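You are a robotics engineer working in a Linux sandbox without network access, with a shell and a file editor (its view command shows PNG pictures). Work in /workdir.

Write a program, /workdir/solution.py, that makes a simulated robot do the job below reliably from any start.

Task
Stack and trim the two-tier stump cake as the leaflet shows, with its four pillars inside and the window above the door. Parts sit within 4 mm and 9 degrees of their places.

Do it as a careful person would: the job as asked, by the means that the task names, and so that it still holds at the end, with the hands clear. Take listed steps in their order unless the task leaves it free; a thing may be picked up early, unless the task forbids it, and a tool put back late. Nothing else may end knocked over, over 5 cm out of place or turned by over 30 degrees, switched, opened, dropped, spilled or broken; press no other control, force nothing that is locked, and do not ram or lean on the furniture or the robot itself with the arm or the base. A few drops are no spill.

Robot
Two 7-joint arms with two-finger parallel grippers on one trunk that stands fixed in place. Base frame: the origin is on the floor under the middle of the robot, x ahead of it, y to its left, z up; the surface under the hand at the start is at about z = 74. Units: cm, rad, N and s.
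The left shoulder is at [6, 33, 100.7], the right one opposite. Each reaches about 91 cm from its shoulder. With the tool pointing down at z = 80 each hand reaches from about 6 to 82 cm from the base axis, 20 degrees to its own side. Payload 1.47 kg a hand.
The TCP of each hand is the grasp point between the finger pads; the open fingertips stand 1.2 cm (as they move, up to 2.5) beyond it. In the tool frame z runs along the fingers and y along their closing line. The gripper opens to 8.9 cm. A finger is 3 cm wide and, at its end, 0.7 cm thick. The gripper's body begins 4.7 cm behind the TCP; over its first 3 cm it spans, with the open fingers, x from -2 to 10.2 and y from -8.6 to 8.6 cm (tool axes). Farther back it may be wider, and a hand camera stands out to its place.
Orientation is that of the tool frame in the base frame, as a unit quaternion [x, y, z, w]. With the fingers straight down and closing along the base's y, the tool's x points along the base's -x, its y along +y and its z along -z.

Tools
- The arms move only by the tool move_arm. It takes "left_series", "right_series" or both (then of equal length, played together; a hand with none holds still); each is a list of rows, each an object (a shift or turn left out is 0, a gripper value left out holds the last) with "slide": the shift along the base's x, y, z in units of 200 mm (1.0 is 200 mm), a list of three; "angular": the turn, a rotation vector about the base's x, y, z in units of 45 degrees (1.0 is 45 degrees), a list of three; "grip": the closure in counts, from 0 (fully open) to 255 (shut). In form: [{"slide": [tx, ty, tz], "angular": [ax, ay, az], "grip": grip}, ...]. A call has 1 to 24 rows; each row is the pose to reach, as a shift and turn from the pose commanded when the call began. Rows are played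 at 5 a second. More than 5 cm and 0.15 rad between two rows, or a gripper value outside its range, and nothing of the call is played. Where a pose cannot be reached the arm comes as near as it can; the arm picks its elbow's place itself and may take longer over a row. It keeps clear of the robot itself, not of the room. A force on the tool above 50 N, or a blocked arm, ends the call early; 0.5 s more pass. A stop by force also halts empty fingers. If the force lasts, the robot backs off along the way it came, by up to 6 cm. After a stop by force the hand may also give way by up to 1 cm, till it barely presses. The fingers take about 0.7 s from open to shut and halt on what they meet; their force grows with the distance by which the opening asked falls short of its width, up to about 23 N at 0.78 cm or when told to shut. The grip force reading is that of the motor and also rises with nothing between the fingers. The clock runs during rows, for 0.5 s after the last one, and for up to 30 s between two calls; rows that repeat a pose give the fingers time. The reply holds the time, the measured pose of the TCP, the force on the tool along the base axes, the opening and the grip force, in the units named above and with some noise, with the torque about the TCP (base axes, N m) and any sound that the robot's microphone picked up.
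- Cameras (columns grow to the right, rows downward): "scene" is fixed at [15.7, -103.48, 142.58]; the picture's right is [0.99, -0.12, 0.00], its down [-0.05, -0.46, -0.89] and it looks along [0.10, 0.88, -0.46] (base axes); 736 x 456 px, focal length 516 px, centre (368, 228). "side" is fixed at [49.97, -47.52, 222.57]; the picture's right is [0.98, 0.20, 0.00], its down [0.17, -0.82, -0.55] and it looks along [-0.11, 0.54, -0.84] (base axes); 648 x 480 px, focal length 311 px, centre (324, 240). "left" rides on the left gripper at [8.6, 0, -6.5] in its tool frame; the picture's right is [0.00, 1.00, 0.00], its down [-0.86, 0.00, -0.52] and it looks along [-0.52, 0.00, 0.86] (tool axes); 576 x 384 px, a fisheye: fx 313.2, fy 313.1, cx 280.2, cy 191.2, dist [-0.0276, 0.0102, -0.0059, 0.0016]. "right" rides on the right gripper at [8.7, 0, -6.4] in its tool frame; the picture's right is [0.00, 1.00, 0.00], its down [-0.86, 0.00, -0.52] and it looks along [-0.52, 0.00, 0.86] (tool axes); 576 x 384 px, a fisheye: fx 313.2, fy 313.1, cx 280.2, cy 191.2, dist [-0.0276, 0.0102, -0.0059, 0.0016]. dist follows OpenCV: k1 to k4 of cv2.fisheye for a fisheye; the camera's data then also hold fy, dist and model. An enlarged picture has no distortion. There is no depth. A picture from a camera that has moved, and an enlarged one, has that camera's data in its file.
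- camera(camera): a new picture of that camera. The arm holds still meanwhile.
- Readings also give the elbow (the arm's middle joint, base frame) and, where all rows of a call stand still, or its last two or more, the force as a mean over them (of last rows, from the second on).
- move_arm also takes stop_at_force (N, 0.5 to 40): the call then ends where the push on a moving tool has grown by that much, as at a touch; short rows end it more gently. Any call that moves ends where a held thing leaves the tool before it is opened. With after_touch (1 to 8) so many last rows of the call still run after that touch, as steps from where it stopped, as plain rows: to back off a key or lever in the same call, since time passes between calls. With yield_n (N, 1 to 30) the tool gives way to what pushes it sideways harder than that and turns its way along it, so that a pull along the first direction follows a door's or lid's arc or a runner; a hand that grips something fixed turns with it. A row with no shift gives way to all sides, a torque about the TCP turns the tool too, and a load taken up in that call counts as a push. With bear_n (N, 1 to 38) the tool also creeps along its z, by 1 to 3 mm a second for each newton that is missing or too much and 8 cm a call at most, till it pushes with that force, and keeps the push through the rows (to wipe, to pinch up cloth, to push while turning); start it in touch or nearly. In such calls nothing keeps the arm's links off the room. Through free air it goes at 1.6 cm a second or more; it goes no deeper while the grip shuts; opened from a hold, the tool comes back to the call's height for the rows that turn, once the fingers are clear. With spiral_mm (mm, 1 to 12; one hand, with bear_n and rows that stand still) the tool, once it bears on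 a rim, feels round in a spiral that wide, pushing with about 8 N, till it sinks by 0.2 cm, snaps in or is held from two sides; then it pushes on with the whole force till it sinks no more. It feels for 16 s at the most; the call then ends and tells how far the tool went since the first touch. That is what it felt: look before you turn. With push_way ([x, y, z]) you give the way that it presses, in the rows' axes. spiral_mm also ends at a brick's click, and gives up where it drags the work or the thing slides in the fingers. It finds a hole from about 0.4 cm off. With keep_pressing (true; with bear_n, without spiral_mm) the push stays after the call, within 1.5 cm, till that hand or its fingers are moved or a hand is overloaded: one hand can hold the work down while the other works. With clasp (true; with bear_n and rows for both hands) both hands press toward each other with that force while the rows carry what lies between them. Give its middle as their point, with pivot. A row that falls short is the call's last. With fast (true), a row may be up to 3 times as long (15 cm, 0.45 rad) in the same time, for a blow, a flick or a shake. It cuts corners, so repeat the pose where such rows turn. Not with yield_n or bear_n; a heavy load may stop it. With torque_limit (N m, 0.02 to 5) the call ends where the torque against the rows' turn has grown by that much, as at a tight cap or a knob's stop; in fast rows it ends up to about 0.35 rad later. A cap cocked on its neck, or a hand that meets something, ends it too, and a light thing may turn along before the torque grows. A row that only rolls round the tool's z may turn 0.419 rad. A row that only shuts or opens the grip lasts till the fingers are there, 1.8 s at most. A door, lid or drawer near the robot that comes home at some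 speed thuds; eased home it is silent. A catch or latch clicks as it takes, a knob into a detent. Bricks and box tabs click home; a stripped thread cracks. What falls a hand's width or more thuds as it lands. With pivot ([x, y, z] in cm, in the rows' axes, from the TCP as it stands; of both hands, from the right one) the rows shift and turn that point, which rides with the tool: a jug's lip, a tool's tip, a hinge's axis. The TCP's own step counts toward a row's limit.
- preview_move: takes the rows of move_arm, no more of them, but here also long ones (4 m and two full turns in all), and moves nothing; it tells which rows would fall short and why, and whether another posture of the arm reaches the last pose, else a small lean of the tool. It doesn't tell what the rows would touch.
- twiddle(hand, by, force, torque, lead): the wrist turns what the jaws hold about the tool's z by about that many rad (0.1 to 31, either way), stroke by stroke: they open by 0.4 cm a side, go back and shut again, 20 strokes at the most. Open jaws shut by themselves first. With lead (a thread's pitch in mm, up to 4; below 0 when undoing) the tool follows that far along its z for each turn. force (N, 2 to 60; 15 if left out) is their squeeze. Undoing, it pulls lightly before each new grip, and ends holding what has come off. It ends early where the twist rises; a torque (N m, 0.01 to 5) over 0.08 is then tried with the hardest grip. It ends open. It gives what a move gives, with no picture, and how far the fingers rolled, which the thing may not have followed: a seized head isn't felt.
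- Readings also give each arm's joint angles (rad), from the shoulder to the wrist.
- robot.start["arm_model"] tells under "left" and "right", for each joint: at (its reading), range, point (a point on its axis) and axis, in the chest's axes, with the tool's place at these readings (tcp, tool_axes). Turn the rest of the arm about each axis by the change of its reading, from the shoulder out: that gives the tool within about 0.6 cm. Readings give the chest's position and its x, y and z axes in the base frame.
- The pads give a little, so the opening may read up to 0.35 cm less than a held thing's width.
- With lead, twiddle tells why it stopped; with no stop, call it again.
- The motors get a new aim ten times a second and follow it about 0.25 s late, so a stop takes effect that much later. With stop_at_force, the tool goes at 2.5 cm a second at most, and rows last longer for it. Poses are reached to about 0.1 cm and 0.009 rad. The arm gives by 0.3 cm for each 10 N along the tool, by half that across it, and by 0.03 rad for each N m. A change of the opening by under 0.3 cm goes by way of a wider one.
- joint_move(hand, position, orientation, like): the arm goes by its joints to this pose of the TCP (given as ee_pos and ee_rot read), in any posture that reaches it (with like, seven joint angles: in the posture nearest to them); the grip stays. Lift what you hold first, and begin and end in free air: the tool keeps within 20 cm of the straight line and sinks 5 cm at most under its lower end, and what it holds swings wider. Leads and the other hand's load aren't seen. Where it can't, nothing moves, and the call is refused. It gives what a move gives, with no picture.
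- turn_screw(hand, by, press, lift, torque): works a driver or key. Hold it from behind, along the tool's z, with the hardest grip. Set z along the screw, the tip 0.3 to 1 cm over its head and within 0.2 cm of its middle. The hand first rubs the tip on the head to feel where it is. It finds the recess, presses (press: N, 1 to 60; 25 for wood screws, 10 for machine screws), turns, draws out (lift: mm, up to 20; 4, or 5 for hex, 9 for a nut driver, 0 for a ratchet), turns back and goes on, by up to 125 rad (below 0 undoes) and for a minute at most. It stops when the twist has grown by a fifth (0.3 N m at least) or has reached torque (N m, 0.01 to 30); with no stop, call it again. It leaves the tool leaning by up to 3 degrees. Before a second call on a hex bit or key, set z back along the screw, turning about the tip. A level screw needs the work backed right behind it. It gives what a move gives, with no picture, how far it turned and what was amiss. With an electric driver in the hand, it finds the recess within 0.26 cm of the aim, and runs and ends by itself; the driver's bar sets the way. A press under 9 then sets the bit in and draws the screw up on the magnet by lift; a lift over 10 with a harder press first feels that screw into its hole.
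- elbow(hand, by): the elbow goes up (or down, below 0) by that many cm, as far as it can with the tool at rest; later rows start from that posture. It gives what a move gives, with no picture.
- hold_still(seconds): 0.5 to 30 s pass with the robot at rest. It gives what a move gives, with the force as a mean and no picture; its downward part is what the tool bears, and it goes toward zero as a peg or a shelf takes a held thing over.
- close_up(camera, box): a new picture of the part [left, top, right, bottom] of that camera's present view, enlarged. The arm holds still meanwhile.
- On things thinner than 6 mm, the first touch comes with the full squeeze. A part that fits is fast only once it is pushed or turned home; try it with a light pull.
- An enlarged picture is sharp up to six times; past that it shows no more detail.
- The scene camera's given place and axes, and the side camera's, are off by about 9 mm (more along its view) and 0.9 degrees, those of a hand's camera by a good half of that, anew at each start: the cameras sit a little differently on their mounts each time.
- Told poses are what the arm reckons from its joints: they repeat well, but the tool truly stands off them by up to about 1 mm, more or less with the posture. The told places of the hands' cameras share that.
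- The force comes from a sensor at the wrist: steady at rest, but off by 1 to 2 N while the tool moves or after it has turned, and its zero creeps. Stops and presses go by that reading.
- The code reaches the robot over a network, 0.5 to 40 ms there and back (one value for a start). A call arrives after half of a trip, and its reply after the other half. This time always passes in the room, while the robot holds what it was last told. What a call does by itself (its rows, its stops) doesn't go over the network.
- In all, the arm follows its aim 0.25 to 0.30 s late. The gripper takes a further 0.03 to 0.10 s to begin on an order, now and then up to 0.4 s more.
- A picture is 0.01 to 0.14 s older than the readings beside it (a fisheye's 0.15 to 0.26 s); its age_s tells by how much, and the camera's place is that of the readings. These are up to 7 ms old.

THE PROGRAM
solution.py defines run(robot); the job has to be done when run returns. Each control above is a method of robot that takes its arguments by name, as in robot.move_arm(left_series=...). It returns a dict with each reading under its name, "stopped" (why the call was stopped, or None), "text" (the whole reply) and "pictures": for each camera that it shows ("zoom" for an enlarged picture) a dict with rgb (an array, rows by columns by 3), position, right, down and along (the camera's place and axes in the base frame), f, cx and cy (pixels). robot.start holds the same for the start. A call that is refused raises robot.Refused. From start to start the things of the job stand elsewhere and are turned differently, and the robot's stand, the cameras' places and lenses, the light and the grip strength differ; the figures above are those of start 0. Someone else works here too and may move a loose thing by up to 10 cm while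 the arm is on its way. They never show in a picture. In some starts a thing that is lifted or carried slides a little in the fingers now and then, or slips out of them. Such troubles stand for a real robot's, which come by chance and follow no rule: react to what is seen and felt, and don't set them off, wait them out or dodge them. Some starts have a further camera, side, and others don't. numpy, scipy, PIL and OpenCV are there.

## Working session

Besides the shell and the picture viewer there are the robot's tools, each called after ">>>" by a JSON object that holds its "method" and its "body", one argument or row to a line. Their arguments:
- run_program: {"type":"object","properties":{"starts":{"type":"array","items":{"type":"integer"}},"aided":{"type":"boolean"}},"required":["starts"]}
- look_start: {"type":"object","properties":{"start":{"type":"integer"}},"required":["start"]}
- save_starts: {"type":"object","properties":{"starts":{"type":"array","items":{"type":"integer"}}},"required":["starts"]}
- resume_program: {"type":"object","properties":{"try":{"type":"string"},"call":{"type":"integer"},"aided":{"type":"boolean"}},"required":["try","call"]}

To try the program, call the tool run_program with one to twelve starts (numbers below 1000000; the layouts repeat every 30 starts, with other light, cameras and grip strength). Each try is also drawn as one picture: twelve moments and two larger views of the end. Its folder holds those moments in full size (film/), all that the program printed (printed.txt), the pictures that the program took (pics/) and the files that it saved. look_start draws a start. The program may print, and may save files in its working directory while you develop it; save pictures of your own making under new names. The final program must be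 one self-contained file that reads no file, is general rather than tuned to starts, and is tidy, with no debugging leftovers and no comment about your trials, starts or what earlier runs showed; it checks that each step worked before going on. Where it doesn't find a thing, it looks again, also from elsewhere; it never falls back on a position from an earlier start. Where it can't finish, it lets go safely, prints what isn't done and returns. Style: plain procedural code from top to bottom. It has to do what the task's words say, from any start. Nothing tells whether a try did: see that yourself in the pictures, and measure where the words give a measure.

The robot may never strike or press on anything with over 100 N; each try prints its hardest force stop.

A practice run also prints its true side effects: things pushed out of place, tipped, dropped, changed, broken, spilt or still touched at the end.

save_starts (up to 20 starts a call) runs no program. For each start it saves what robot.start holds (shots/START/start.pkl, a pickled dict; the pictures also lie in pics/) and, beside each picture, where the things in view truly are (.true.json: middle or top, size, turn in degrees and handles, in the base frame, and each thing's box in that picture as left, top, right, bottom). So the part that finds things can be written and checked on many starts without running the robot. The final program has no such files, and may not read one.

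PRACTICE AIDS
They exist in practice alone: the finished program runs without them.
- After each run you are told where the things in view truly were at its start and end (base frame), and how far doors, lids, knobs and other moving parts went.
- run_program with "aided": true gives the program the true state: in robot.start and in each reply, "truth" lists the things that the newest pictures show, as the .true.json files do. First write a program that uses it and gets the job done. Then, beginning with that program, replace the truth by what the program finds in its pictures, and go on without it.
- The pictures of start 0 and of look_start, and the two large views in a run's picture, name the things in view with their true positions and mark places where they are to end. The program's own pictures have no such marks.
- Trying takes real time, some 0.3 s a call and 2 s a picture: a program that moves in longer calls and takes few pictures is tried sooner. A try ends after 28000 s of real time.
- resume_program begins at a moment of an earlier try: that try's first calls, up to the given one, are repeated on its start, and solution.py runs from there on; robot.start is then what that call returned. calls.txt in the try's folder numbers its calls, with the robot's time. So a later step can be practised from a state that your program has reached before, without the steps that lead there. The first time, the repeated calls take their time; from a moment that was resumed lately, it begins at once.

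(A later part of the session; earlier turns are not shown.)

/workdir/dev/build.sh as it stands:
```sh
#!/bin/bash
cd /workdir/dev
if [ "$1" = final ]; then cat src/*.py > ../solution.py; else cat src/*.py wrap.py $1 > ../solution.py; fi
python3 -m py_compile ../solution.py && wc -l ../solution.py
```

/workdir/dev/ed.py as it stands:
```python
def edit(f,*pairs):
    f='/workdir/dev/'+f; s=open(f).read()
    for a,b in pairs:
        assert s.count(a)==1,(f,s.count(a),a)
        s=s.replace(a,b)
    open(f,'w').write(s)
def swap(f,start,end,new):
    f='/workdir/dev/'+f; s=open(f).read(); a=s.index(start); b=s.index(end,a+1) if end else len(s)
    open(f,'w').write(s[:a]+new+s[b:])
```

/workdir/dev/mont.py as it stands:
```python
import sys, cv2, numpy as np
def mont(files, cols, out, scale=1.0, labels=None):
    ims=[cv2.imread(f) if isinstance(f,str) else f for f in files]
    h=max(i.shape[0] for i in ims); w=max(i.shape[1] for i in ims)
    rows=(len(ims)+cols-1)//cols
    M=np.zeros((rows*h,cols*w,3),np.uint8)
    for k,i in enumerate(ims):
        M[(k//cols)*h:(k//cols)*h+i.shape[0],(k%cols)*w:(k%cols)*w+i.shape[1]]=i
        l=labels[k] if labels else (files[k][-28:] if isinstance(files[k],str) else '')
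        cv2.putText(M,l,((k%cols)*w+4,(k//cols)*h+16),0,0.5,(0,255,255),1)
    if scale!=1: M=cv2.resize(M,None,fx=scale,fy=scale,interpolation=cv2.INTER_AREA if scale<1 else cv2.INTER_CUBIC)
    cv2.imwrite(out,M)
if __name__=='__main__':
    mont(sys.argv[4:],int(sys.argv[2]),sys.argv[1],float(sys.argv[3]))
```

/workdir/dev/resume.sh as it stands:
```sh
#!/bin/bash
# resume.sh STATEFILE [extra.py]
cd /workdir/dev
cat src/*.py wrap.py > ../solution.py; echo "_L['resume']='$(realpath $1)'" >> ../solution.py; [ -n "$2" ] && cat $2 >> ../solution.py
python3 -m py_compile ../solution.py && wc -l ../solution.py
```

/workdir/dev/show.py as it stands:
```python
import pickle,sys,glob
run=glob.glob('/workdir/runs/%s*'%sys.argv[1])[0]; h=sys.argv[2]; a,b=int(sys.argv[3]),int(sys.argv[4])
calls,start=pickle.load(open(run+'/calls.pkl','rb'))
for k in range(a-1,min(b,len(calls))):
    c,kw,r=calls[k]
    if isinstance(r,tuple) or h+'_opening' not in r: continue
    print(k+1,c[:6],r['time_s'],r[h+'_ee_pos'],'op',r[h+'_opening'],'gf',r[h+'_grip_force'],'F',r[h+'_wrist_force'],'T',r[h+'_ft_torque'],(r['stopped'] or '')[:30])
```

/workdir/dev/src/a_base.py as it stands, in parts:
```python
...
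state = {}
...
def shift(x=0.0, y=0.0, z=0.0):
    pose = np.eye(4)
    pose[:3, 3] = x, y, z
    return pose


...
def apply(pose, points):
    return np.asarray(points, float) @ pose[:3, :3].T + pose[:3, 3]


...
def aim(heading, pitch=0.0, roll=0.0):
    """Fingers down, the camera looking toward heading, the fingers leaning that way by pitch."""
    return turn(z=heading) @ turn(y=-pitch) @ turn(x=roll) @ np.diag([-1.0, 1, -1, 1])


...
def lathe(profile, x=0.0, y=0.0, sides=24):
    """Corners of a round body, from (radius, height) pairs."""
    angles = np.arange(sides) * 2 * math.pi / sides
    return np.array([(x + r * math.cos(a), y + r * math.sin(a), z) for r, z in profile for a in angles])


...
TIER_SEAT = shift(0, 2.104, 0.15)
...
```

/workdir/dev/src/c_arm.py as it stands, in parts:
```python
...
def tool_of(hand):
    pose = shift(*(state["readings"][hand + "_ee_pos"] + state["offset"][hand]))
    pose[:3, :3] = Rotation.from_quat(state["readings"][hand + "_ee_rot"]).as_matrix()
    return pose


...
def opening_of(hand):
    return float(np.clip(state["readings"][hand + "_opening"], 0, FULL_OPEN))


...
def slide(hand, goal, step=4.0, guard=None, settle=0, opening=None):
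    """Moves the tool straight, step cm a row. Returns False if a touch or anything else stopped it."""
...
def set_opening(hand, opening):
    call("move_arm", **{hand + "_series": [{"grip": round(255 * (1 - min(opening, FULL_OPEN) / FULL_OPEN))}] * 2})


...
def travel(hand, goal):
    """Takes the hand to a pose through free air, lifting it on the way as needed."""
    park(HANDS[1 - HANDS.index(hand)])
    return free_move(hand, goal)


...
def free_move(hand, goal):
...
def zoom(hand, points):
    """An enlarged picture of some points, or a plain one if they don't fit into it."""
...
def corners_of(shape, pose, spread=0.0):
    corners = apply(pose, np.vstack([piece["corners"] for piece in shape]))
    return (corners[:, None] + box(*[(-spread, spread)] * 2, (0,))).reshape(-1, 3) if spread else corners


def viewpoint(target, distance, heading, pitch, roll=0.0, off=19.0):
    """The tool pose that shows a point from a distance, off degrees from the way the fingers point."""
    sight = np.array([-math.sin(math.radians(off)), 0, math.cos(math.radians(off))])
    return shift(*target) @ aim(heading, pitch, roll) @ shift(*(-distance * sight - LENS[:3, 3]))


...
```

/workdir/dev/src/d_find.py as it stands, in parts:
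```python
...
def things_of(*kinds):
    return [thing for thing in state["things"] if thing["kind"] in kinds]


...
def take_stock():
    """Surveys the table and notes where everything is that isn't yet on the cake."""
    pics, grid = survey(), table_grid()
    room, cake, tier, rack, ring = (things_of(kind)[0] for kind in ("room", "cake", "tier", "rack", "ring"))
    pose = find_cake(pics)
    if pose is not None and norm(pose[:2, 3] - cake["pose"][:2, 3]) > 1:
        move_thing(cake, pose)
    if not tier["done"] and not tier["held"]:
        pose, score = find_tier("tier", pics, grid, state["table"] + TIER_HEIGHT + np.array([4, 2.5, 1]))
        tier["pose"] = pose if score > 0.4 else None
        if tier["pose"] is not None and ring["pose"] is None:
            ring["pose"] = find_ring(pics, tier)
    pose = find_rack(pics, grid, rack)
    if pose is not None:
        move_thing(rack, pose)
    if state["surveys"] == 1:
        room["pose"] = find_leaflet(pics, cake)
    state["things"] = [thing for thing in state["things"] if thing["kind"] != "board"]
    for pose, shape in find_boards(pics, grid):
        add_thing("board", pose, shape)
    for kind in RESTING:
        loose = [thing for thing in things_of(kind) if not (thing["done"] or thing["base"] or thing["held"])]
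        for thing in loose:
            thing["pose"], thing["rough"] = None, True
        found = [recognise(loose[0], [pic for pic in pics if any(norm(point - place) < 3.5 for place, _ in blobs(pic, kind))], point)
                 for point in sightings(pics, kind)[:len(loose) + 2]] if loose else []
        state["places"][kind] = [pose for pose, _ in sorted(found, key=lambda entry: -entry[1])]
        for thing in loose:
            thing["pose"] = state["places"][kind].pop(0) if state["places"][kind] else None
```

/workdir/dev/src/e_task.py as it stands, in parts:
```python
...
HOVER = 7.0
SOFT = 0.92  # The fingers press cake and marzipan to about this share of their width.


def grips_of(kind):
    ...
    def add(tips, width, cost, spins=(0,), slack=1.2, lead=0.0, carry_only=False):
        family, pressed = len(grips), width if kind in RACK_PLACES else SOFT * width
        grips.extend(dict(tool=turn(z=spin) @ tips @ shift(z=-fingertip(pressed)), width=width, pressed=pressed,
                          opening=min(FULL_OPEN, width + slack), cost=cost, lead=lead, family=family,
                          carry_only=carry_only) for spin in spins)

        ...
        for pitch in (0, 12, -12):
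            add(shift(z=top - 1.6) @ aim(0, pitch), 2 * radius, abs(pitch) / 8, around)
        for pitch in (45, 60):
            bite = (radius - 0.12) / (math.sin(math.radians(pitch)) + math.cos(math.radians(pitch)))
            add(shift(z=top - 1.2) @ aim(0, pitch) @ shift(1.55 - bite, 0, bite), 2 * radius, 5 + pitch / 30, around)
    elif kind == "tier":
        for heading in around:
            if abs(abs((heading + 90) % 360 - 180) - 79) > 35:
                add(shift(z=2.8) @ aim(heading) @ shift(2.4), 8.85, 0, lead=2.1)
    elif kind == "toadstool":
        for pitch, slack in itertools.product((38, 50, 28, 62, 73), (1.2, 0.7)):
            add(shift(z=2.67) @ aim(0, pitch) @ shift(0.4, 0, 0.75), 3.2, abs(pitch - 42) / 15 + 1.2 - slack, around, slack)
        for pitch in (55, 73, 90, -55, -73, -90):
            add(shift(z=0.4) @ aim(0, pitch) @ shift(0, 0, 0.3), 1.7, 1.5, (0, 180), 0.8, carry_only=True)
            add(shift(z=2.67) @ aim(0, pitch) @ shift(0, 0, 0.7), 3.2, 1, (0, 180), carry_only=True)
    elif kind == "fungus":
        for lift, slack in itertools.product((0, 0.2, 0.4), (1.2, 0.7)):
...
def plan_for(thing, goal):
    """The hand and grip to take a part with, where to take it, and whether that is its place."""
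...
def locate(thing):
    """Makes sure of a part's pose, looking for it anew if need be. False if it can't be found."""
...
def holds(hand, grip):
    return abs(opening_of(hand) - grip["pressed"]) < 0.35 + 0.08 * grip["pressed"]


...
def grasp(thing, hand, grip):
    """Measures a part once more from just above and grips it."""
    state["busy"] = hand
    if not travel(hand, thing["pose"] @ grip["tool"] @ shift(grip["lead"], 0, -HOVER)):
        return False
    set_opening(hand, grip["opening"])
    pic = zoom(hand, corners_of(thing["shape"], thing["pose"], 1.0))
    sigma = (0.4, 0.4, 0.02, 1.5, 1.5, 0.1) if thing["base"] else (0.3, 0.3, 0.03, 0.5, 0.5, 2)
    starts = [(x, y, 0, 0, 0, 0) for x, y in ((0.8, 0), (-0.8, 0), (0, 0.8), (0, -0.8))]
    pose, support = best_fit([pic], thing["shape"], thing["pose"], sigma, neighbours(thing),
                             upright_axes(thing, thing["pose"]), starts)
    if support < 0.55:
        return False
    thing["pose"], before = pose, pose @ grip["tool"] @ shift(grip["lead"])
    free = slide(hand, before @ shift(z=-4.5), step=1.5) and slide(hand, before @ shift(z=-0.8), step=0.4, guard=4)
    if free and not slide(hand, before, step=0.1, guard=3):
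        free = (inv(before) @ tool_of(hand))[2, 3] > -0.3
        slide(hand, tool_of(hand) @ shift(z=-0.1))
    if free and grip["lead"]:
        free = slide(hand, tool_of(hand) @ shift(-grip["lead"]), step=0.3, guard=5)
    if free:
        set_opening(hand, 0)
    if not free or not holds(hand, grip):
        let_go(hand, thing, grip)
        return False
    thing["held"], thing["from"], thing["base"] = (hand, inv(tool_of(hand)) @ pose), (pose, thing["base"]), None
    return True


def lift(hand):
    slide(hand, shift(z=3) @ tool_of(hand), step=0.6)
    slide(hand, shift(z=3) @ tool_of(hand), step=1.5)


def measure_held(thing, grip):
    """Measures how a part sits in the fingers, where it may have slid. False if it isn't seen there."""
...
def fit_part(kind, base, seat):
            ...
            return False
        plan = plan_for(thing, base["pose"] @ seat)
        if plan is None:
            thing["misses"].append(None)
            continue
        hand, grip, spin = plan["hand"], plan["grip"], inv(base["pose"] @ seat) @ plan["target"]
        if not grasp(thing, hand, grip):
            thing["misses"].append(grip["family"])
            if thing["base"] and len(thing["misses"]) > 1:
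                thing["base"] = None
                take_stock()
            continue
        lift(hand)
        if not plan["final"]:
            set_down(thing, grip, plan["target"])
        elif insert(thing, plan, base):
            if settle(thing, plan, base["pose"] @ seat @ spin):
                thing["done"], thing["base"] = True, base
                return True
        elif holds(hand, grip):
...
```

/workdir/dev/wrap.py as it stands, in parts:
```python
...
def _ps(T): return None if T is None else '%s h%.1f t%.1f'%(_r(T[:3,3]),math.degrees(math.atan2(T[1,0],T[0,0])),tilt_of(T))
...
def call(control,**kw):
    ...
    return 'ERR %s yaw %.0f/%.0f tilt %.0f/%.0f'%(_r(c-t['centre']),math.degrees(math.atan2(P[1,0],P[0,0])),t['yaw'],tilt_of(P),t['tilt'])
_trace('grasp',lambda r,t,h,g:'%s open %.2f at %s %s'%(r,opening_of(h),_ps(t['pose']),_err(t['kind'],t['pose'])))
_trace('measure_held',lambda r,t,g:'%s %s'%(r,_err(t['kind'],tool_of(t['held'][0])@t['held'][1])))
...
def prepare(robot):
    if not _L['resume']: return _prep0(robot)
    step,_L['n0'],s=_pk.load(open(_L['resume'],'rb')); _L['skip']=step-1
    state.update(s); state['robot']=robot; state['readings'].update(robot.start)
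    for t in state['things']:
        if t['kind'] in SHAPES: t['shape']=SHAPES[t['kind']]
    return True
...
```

>>> {"method": "resume_program", "body": {
  "try": "009_start4",
  "call": 160,
  "aided": true
}}

```text
start 4: the program ran to its end; ended at 343 s after 43 calls; force stops 0; side effects: stump tier is still touched; picture: runs/010_start4/film.png
truly, at the start (base frame, cm): large stump tier middle [52.0, -0.1, 79.1], turned -89.0 degrees; cake pillar middle [63.2, 40.9, 79.1], turned -88.0 degrees; cake pillar middle [63.4, 35.7, 79.1], turned -88.0 degrees; cake pillar middle [63.6, 30.5, 79.1], turned -88.0 degrees; cake pillar middle [63.8, 25.3, 79.1], turned -88.0 degrees; small stump tier middle [61.6, -31.9, 80.6], turned -111.0 degrees; beeswax candle middle [57.8, 35.9, 78.2], turned -88.0 degrees; beeswax candle middle [57.9, 31.9, 78.2], turned -88.0 degrees; beeswax candle middle [58.1, 27.9, 78.2], turned -88.0 degrees; marzipan toadstool middle [35.6, 28.8, 75.0], turned 47.0 degrees; marzipan toadstool middle [49.1, 18.5, 75.0], turned 178.0 degrees; marzipan shelf fungus middle [33.0, -9.4, 74.7], turned 39.0 degrees; marzipan shelf fungus middle [58.1, -17.8, 74.7], turned -90.0 degrees; marzipan shelf fungus middle [47.9, -45.7, 74.7], turned 179.0 degrees; marzipan fairy door middle [47.7, 37.6, 76.6], turned -144.0 degrees; marble door board middle [43.8, 27.4, 74.4], turned -115.0 degrees
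truly, at the end (base frame, cm): large stump tier middle [52.0, -0.1, 79.1], turned -89.0 degrees; cake pillar middle [56.1, 2.1, 79.8], turned -142.0 degrees; cake pillar middle [56.2, -2.2, 79.8], turned -29.0 degrees; cake pillar middle [51.9, 2.0, 79.8], turned -116.0 degrees; cake pillar middle [52.0, -2.1, 79.8], turned -114.0 degrees; small stump tier middle [49.7, -16.5, 109.0], turned -116.0 degrees; beeswax candle middle [57.8, 35.9, 78.2], turned -88.0 degrees; beeswax candle middle [57.9, 31.9, 78.2], turned -88.0 degrees; beeswax candle middle [58.1, 27.9, 78.2], turned -88.0 degrees; marzipan toadstool middle [35.6, 28.8, 75.0], turned 47.0 degrees; marzipan toadstool middle [49.1, 18.5, 75.0], turned 178.0 degrees; marzipan shelf fungus middle [33.0, -9.4, 74.7], turned 39.0 degrees; marzipan shelf fungus middle [58.1, -17.8, 74.7], turned -90.0 degrees; marzipan shelf fungus middle [47.9, -45.7, 74.7], turned 179.0 degrees; marzipan fairy door middle [47.7, 37.6, 76.6], turned -144.0 degrees; marble marzipan board middle [42.2, -28.5, 74.4], turned -90.0 degrees
close 8.55 275.2 [62.17, -34.14, 82.35] op 8.68 gf 2.9 F [-1.2, 0.2, 0.9] [0.02, 0.06, 0.0]
   277.7 [62.17, -34.14, 82.35] op 8.68 gf 2.1 F [-1.0, 0.3, 1.0] [0.03, 0.07, 0.02]
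 up 279.5 [62.09, -34.21, 83.12] op 8.64 gf 1.4 F [-0.3, 0.1, -2.6] [-0.06, -0.01, 0.02]
   285.0 [62.12, -34.22, 83.16] op 8.64 gf 1.3 F [-0.5, 0.1, -2.6] [-0.05, -0.06, 0.01]
 down 286.5 [62.17, -34.22, 83.05] op 8.68 gf 2.3 F [0.5, -0.3, 0.1] [0.0, 0.06, 0.01]
close 8.30 289.2 [62.17, -34.23, 83.12] op 8.48 gf 6.6 F [-0.1, -0.4, 0.2] [0.05, -0.03, -0.02]
   291.8 [62.17, -34.23, 83.12] op 8.48 gf 6.2 F [0.7, -0.2, 0.0] [0.02, 0.01, -0.02]
 up 293.1 [62.14, -34.13, 83.13] op 8.48 gf 6.2 F [0.6, -1.1, 0.1] [0.0, -0.11, -0.06]
   298.7 [62.13, -34.12, 83.13] op 8.48 gf 6.1 F [0.6, -0.7, 0.1] [0.02, -0.09, -0.04]
 down 299.9 [62.12, -34.13, 83.09] op 8.48 gf 6.3 F [0.4, -0.5, -0.1] [0.01, 0.02, 0.01]
lifted 305.3 [62.04, -34.17, 89.16] op 8.44 gf 6.0 F [0.0, 0.1, -3.2] [-0.09, -0.01, -0.02]
True
up 308.8 [49.97, -18.04, 111.95] op 8.44 gf 5.3 F [0.1, -0.2, -2.9] [-0.04, 0.02, 0.01]
tier [50.02, -17.82, 106.89] h-113.1 t26.9
True [50.02, 0.77, 108.36] h-26.6 t90.0
True [50.02, 0.23, 111.56] h-90.0 t100.0
True [40.73, -1.72, 108.36] h3.4 t90.0
end 342.5 [49.97, -18.04, 111.95] op 8.44 gf 5.7 F [0.1, 0.0, -2.9] [-0.07, 0.0, -0.01]
calls 43 sim 342 real 200 robot 69 flags 0 []
```

```bash
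cd /workdir && cat runs/010_start4/log.txt | cut -c1-200; ls runs/010_start4/pics | tail -26; python3 dev/mont.py pics/m1.png 4 0.62 $(ls runs/010_start4/pics/*zoom.png | tail -11)
```

```text
   8   267   find_tier -> tier [61.6, -32.0, 78.01] h-107.5 t0.0 0.88
   8   267   fit measure_tier [-0.19, 0.09, 0.04, 0.1, 0.0, -3.6] sup 1.00
   8   267 plan_for -> right fam5 c0.4 final True w8.9 pick [62.11, -34.22, 82.34] h-81.1 t179.9 put [55.4, -1.99, 88.66] h-59.3 t180.0
  14   280 stop stopped in row 7 (right hand): the held thing left the tool; the commanded pose is now the None [62.09, -34.21, 83.12] F [-0.3, 0.1, -2.6]
  16   286 stop touch 2.5 [62.17, -34.22, 83.05] F [0.5, -0.3, 0.1]
  22   300 stop touch 2.5 [62.12, -34.13, 83.09] F [0.4, -0.5, -0.1]
  27   305  fit measure_held [0.01, 0.03, -0.0, -0.0, 0.0, 0.0] sup 0.28
  27   305  fit measure_held+ [0.18, 0.01, -0.1, -0.3, 4.7, -0.2] sup 0.48
  27   305  fit measure_held+ [0.07, 0.02, -0.28, 0.0, 2.9, -0.6] sup 0.46
  27   305  fit measure_held+ [-0.09, -0.02, -0.41, 0.7, 7.2, 0.2] sup 0.90
  27   305  fit measure_held+ [-0.11, 0.01, -0.03, -0.3, 2.1, -1.0] sup 0.43
  27   305  fit measure_held+ [-0.27, 0.05, -0.13, -0.5, 3.9, -0.4] sup 0.48
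  27   305  fit measure_held+ [-0.17, 0.02, -0.04, -0.4, 1.8, 0.1] sup 0.32
  27   305 measure_held -> True ERR [0.06, -0.12, 0.18] yaw -113/-114 tilt 17/19
  30   309  fit measure_held [-0.03, 0.02, -0.02, -0.0, -0.0, 0.0] sup 0.48
  30   309  fit measure_held+ [-0.01, 0.01, -0.25, 0.1, 9.8, -1.2] sup 0.93
  30   309 measure_held -> True ERR [0.09, -0.14, 0.26] yaw -113/-116 tilt 27/29
  43   342  fit measure_held [0.01, -0.01, 0.0, 0.0, 0.1, -0.1] sup 0.92
  43   342 measure_held -> True ERR [0.1, -0.15, 0.25] yaw -113/-116 tilt 27/29
192_zoom.json
192_zoom.png
198_zoom.json
198_zoom.png
201_zoom.json
201_zoom.png
223_zoom.json
223_zoom.png
226_zoom.json
226_zoom.png
229_zoom.json
229_zoom.png
230_zoom.json
230_zoom.png
232_zoom.json
232_zoom.png
233_zoom.json
233_zoom.png
237_zoom.json
237_zoom.png
238_zoom.json
238_zoom.png
241_zoom.json
241_zoom.png
```

View /workdir/pics/m1.png

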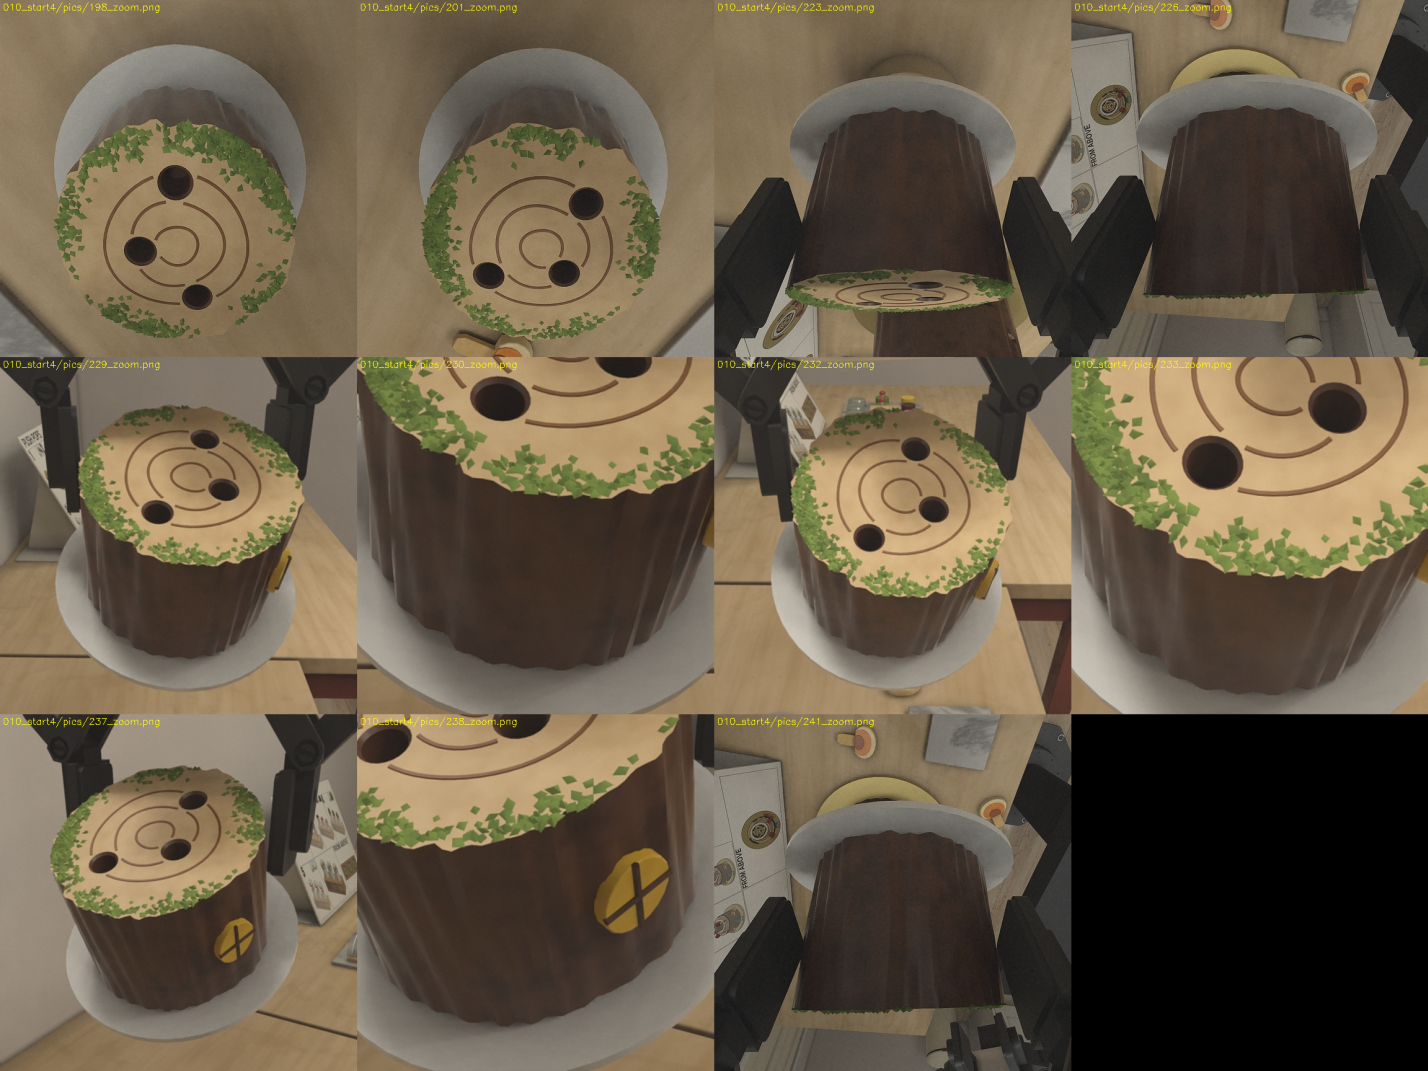

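```bash
cd /workdir/dev && python3 show.py 008 right 160 215 | awk '$7=="op"' | awk '{print $1,$3,$8,$10}' | tr '\n' ';' | cut -c1-900; echo; python3 show.py 008 left 160 215 | awk '{print $1,$3,$8,$10}' | tr '\n' ';' | cut -c1-900;  echo; for r in 009_start1 009_start2; do for h in left right; do python3 show.py $r $h 165 200 | awk '$8>6 && $8<8.6 {print $1,$3,$8,$10}' | tr '\n' ';' | cut -c1-600; done; echo; done
cat > x5.py <<'E'
def _show(tag,h):
    r=state['readings']; print(tag,r['time_s'],r[h+'_ee_pos'],'op',r[h+'_opening'],'gf',r[h+'_grip_force'],'F',r[h+'_wrist_force'],r[h+'_ft_torque'])
def _run0(robot):
    prepare(robot)
    cake,tier=things_of('cake')[0],things_of('tier')[0]
    locate(tier); plan=plan_for(tier,cake['pose']@TIER_SEAT); h,grip=plan['hand'],plan['grip']
    C=tier['pose']@grip['tool']@shift(-2.4)   # centred, tips at 2.8
    travel(h,C@shift(3.2,0,-7))
    slide(h,C@shift(3.2,0,-3.0),step=0.5,guard=4); _show('in',h)
    for k in range(1,8):
        slide(h,C@shift(3.2-k*0.4,0,-3+k*4/7),step=0.2,guard=8,settle=1); _show('diag %d'%k,h)
    zoom(h,corners_of(tier['shape'],tier['pose'],0.5))
    t0=tool_of(h)
    set_opening(h,8.2); _show('close',h)
    call('hold_still',seconds=2); _show('  ',h)
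    tier['held']=(h,inv(tool_of(h))@tier['pose'])
    lift(h); _show('lifted',h)
    measure_held(tier,grip)
    print(travel(h,shift(50,-18,114)@inv(shift(*tool_of(h)[:3,3]))@tool_of(h))); _show('up',h)
    measure_held(tier,grip)
    T=tool_of(h)@tier['held'][1]; print('tier',_ps(T))
    for hd,pitch in((-90,90),(-60,80),(-110,85)):
        P=viewpoint(T[:3,3],25,hd,pitch,off=25)
        ok=free_move('left',P); print(ok,_ps(P))
        if ok:
            zoom('left',corners_of(tier['shape'],T,0.5)); zoom('left',apply(T,lathe([(3.5,-1),(3.5,0)])))
    call('hold_still',seconds=20); _show('end',h)
    measure_held(tier,grip)
E
./resume.sh ../runs/009_start4/replay/state_0160.pkl x5.py
```

```text
160 263.7 8.87 0.1;162 266.8 8.87 0.1;163 267.9 8.87 0.0;164 268.9 8.87 0.1;166 270.1 8.87 0.1;167 272.6 8.87 0.1;168 274.8 8.87 0.0;169 276.0 8.87 0.1;170 277.6 8.87 0.1;171 278.6 8.87 0.1;172 280.5 8.87 0.1;173 281.7 8.87 0.0;175 283.5 8.87 0.0;177 284.9 8.87 0.1;178 286.1 8.87 0.0;179 289.5 8.87 0.1;180 291.0 8.87 0.0;181 291.8 8.87 0.1;182 293.0 8.87 0.0;183 293.8 8.87 0.1;184 295.0 8.87 0.1;185 295.8 8.87 0.0;186 296.9 8.87 0.0;187 297.7 8.87 0.0;188 298.9 8.87 0.1;189 299.6 8.87 0.2;190 301.4 8.87 0.0;191 303.3 8.87 0.0;193 305.1 8.87 0.0;195 306.6 8.87 0.1;196 307.8 8.87 0.1;197 311.2 8.87 0.1;198 312.6 8.87 0.1;199 313.4 8.87 0.1;200 314.6 8.87 0.1;201 315.4 8.87 0.1;202 316.5 8.87 0.0;203 317.3 8.87 0.0;204 318.5 8.87 0.1;205 319.3 8.87 0.1;206 320.5 8.87 0.1;207 321.3 8.87 0.1;208 323.1 8.87 0.1;209 325.2 8.87 0.1;211 327.2 8.87 0.1;213 328.5 8.87 0.0;214 329.9 8.87 0.0;215 332

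160 263.7 3.01 0.0;162 266.8 3.01 0.2;163 267.9 3.01 0.1;164 268.9 3.01 0.1;166 270.1 3.01 0.1;167 272.6 3.01 0.1;168 274.8 3.01 0.0;169 276.0 1.76 24.7;170 277.6 1.76 23.8;171 278.6 1.76 24.0;172 280.5 1.76 23.9;173 281.7 1.76 23.9;175 283.5 1.76 23.5;177 284.9 1.76 23.1;178 286.1 1.76 24.2;179 289.5 1.76 24.1;180 291.0 1.76 24.1;181 291.8 1.76 23.8;182 293.0 1.76 23.7;183 293.8 1.76 23.8;184 295.0 1.76 24.2;185 295.8 1.76 23.9;186 296.9 1.76 23.3;187 297.7 1.76 23.9;188 298.9 1.76 24.0;189 299.6 1.76 24.2;190 301.4 1.76 23.5;191 303.3 1.76 23.7;193 305.1 1.76 23.5;195 306.6 1.76 24.0;196 307.8 1.76 24.3;197 311.2 1.76 24.7;198 312.6 1.76 24.2;199 313.4 1.76 23.8;200 314.6 1.76 24.1;201 315.4 1.76 23.4;202 316.5 1.76 24.0;203 317.3 1.76 23.6;204 318.5 1.76 24.1;205 319.3 1.76 23.7;206 320.5 1.76 23.5;207 321.3 1.76 24.1;208 323.1 1.76 23.7;209 325.2 1.76 23.7;211 327.2 1.76 24.0;213 328

176 281.1 7.85 21.1;177 282.6 7.76 19.5;

180 271.9 7.68 23.2;181 274.0 7.28 22.9;182 275.0 7.28 22.7;183 278.2 7.28 23.0;186 280.9 7.28 22.3;187 282.0 7.28 22.6;189 282.8 7.28 22.2;190 284.2 7.28 22.6;191 286.2 7.28 22.9;192 287.7 7.12 24.7;193 288.4 7.12 23.7;194 290.2 7.12 24.1;195 291.2 7.12 24.5;196 295.1 7.12 23.8;197 296.3 7.12 24.2;199 299.1 7.12 23.7;200 301.0 7.12 23.5;

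1659 ../solution.py
```

>>> {"method": "resume_program", "body": {
  "try": "009_start4",
  "call": 160,
  "aided": true
}}

```text
start 4: the program ran to its end; ended at 328 s after 37 calls; force stops 0; side effects: stump tier is still touched; picture: runs/011_start4/film.png
truly, at the start (base frame, cm): large stump tier middle [52.0, -0.1, 79.1], turned -89.0 degrees; cake pillar middle [63.2, 40.9, 79.1], turned -88.0 degrees; cake pillar middle [63.4, 35.7, 79.1], turned -88.0 degrees; cake pillar middle [63.6, 30.5, 79.1], turned -88.0 degrees; cake pillar middle [63.8, 25.3, 79.1], turned -88.0 degrees; small stump tier middle [61.6, -31.9, 80.6], turned -111.0 degrees; beeswax candle middle [57.8, 35.9, 78.2], turned -88.0 degrees; beeswax candle middle [57.9, 31.9, 78.2], turned -88.0 degrees; beeswax candle middle [58.1, 27.9, 78.2], turned -88.0 degrees; marzipan toadstool middle [35.6, 28.8, 75.0], turned 47.0 degrees; marzipan toadstool middle [49.1, 18.5, 75.0], turned 178.0 degrees; marzipan shelf fungus middle [33.0, -9.4, 74.7], turned 39.0 degrees; marzipan shelf fungus middle [58.1, -17.8, 74.7], turned -90.0 degrees; marzipan shelf fungus middle [47.9, -45.7, 74.7], turned 179.0 degrees; marzipan fairy door middle [47.7, 37.6, 76.6], turned -144.0 degrees; marble door board middle [43.8, 27.4, 74.4], turned -115.0 degrees
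truly, at the end (base frame, cm): large stump tier middle [52.0, -0.1, 79.1], turned -89.0 degrees; cake pillar middle [56.1, 2.1, 79.8], turned -142.0 degrees; cake pillar middle [56.2, -2.2, 79.8], turned -29.0 degrees; cake pillar middle [51.9, 2.0, 79.8], turned -116.0 degrees; cake pillar middle [52.0, -2.1, 79.8], turned -114.0 degrees; small stump tier middle [51.4, -19.1, 112.4], turned -110.0 degrees; beeswax candle middle [57.8, 35.9, 78.2], turned -88.0 degrees; beeswax candle middle [57.9, 31.9, 78.2], turned -88.0 degrees; beeswax candle middle [58.1, 27.9, 78.2], turned -88.0 degrees; marzipan toadstool middle [35.6, 28.8, 75.0], turned 47.0 degrees; marzipan toadstool middle [49.1, 18.5, 75.0], turned 178.0 degrees; marzipan shelf fungus middle [33.0, -9.4, 74.7], turned 39.0 degrees; marzipan shelf fungus middle [58.1, -17.8, 74.7], turned -90.0 degrees; marzipan shelf fungus middle [47.9, -45.7, 74.7], turned 179.0 degrees; marzipan fairy door middle [47.7, 37.6, 76.6], turned -144.0 degrees; marble marzipan board middle [42.2, -28.5, 74.4], turned -90.0 degrees
in 276.8 [59.16, -29.91, 85.21] op 8.88 gf 0.1 F [0.0, 0.1, 0.1] [-0.01, 0.0, -0.01]
diag 1 278.3 [59.49, -30.17, 84.73] op 8.88 gf 0.0 F [0.1, 0.0, -0.2] [0.0, 0.01, 0.02]
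diag 2 279.9 [59.77, -30.47, 84.13] op 8.88 gf 0.0 F [-0.1, 0.0, 0.0] [-0.01, -0.02, 0.0]
diag 3 281.5 [60.13, -30.65, 83.59] op 8.88 gf 0.1 F [-0.3, -0.3, 0.2] [-0.01, 0.02, -0.01]
diag 4 283.1 [60.46, -30.82, 83.11] op 8.92 gf 0.6 F [-0.6, 1.2, 2.1] [0.1, -0.09, 0.06]
diag 5 284.6 [60.52, -31.05, 82.63] op 8.88 gf 0.2 F [0.6, 0.2, -1.0] [-0.03, 0.0, 0.01]
diag 6 286.1 [60.85, -31.11, 82.48] op 8.92 gf 0.1 F [1.1, 0.2, 0.2] [0.0, -0.02, -0.01]
diag 7 287.6 [60.88, -31.25, 82.16] op 8.92 gf 0.1 F [0.4, 0.2, -0.6] [-0.02, 0.05, 0.04]
close 289.4 [60.9, -31.24, 82.28] op 8.52 gf 12.1 F [0.2, -0.3, 0.6] [0.03, 0.02, -0.02]
   291.9 [60.9, -31.24, 82.28] op 8.52 gf 11.3 F [0.4, -0.4, 0.6] [-0.03, 0.0, 0.0]
lifted 294.4 [60.84, -31.26, 88.16] op 8.48 gf 10.9 F [-0.1, 0.1, -3.5] [0.03, 0.04, 0.0]
True
up 297.9 [50.06, -18.05, 114.03] op 8.48 gf 11.1 F [-0.1, -0.1, -3.2] [0.06, 0.02, 0.0]
tier [51.59, -18.95, 109.79] h-109.9 t0.3
True [51.59, -2.75, 107.87] h90.0 t90.0
True [43.44, -4.84, 110.72] h120.0 t100.0
False [57.17, -3.62, 109.29] h70.0 t95.0
end 327.9 [50.05, -18.04, 114.03] op 8.48 gf 11.4 F [0.3, 0.2, -2.9] [0.02, 0.08, 0.0]
calls 37 sim 328 real 60 robot 57 flags 1 ['free_move -> FAILED left to [57.17, -3.62, 109.29] h70.0 t95']
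```

```bash
cd /workdir && cat runs/011_start4/log.txt | cut -c1-200; python3 dev/mont.py pics/m1.png 3 0.8 $(ls runs/011_start4/pics/*zoom.png | tail -7 | head -6)
```

```text
   8   268   find_tier -> tier [61.6, -32.0, 78.01] h-107.5 t0.0 0.87
   8   268   fit measure_tier [-0.15, 0.1, -0.01, 0.2, -0.5, -3.5] sup 0.79
   8   268 plan_for -> right fam1 c0.4 final True w8.9 pick [59.8, -30.44, 82.28] h144.0 t179.5 put [51.85, 0.66, 88.66] h165.7 t180.0
  16   285 stop touch 8 [60.52, -31.05, 82.63] F [0.6, 0.2, -1.0]
  17   286 stop touch 8 [60.85, -31.11, 82.48] F [1.1, 0.2, 0.2]
  18   288 stop touch 8 [60.88, -31.25, 82.16] F [0.4, 0.2, -0.6]
  24   294  fit measure_held [-0.02, 0.01, -0.02, 0.1, 0.0, -0.1] sup 0.26
  24   294  fit measure_held+ [-0.46, 0.06, -0.01, -0.9, -5.2, -1.4] sup 0.72
  24   294  fit measure_held+ [-0.15, 0.02, -0.05, 0.2, -5.2, -0.3] sup 0.36
  24   294  fit measure_held+ [-0.07, 0.08, -0.16, -0.5, -2.7, 3.1] sup 0.34
  24   294  fit measure_held+ [-0.03, 0.1, -0.07, -0.1, -3.8, -1.1] sup 0.54
  24   294  fit measure_held+ [-0.08, 0.03, 0.24, -0.3, -0.5, -0.0] sup 0.27
  24   294  fit measure_held+ [-0.03, 0.12, -0.12, -0.7, 0.4, -2.0] sup 0.81
  24   294 measure_held -> True ERR [0.08, 0.2, 0.14] yaw -109/-110 tilt 0/0
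  27   298  fit measure_held [0.01, 0.03, 0.01, -0.1, 0.0, 0.0] sup 0.73
  27   298  fit measure_held+ [-0.12, 0.02, 0.07, 0.2, -0.1, 0.6] sup 0.88
  27   298 measure_held -> True ERR [0.2, 0.13, 0.04] yaw -110/-110 tilt 0/0
  35   307 free_move -> FAILED left to [57.17, -3.62, 109.29] h70.0 t95.0 from [43.44, -4.85, 110.76] h122.6 t100.0
  37   328  fit measure_held [-0.0, 0.0, 0.0, 0.0, -0.0, 0.1] sup 0.89
  37   328 measure_held -> True ERR [0.19, 0.14, 0.04] yaw -110/-110 tilt 0/0
```

View /workdir/pics/m1.png

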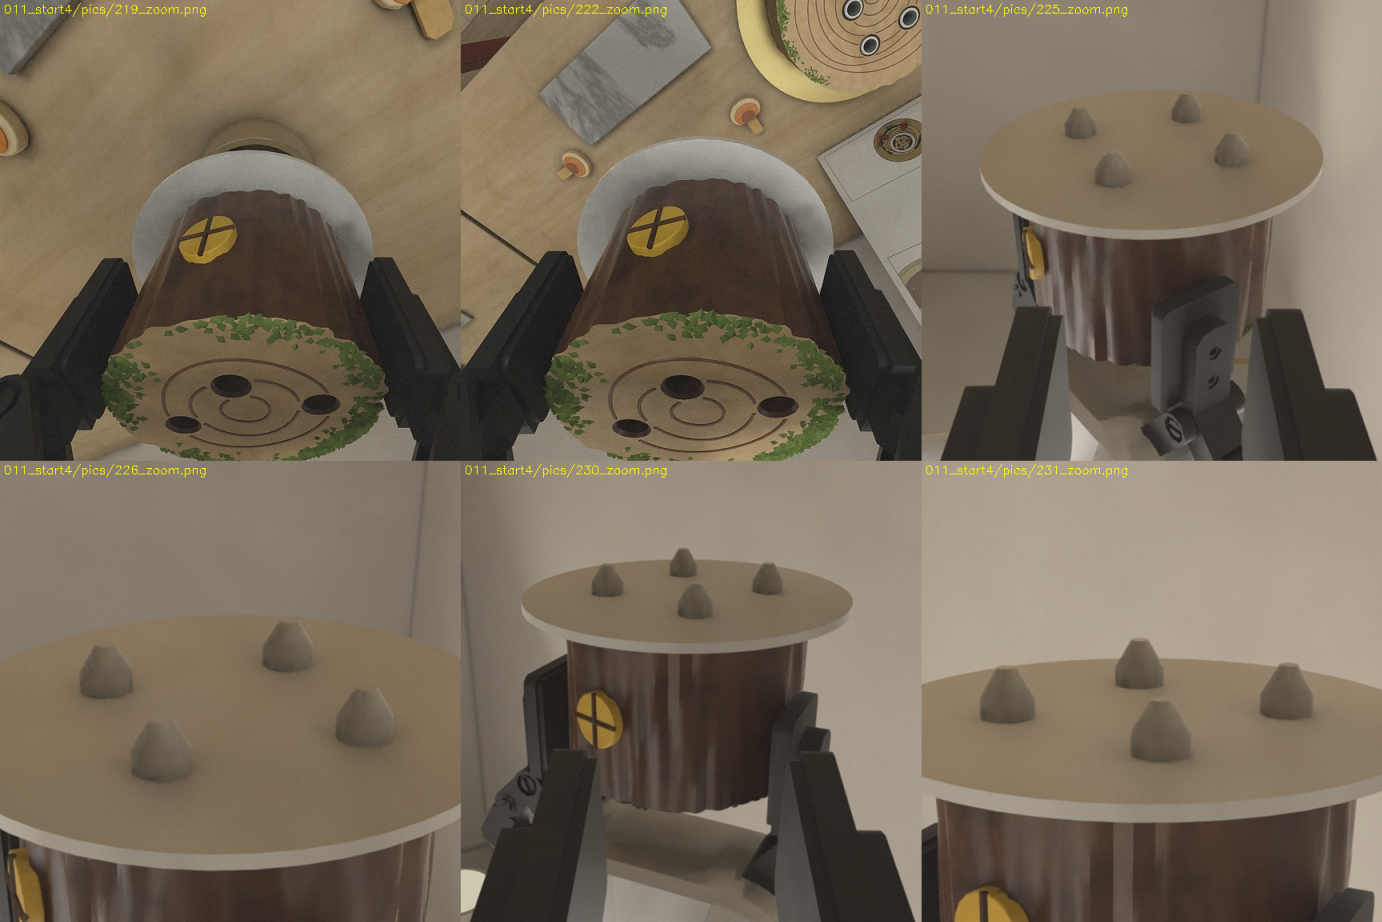

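```bash
cd /workdir/dev && python3 - <<'E'
from ed import *
edit('src/e_task.py',
("""SOFT = 0.92  # The fingers press cake and marzipan to about this share of their width.
""","""SQUEEZE = 0.65  # The fingers are told to shut only this much beyond a part's width: cake crushes.
SOFT = 0.96  # Cake and marzipan then give to about this share of their width.
"""),
("add(shift(z=2.8) @ aim(heading) @ shift(2.4), 8.85, 0, lead=2.1)","add(shift(z=2.8) @ aim(heading) @ shift(1.9), 8.85, 0, lead=2.0)"),
("""    return abs(opening_of(hand) - grip["pressed"]) < 0.35 + 0.08 * grip["pressed"]""",
"""    return state["readings"][hand + "_grip_force"] > 4 and abs(opening_of(hand) - grip["pressed"]) < 0.6"""),
("""        free = slide(hand, tool_of(hand) @ shift(-grip["lead"]), step=0.3, guard=5)
    if free:
        set_opening(hand, 0)
""","""        slide(hand, tool_of(hand) @ shift(-grip["lead"]), step=0.15, guard=2.5)
        free = (inv(before) @ tool_of(hand))[0, 3] < 0.7 - grip["lead"]
    if free:
        set_opening(hand, grip["width"] - SQUEEZE)
        if state["readings"][hand + "_grip_force"] < 8:
            set_opening(hand, max(0.0, grip["width"] - SQUEEZE - 0.32))
"""),
("""            if thing["base"] and len(thing["misses"]) > 1:
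                thing["base"] = None
                take_stock()
""","""            if thing["base"]:
                thing["base"] = thing["base"] if len(thing["misses"]) < 2 else None
                take_stock()
"""))
edit('src/d_find.py',("""tier["pose"] = pose if score > 0.4 else None""","""tier["pose"] = pose if score > 0.52 else None"""))
edit('wrap.py',("'%s open %.2f at %s %s'%(r,opening_of(h),","'%s open %.2f gf %.1f at %s %s'%(r,opening_of(h),state['readings'][h+'_grip_force'],"))
E
./build.sh
```

```text
1634 ../solution.py
```

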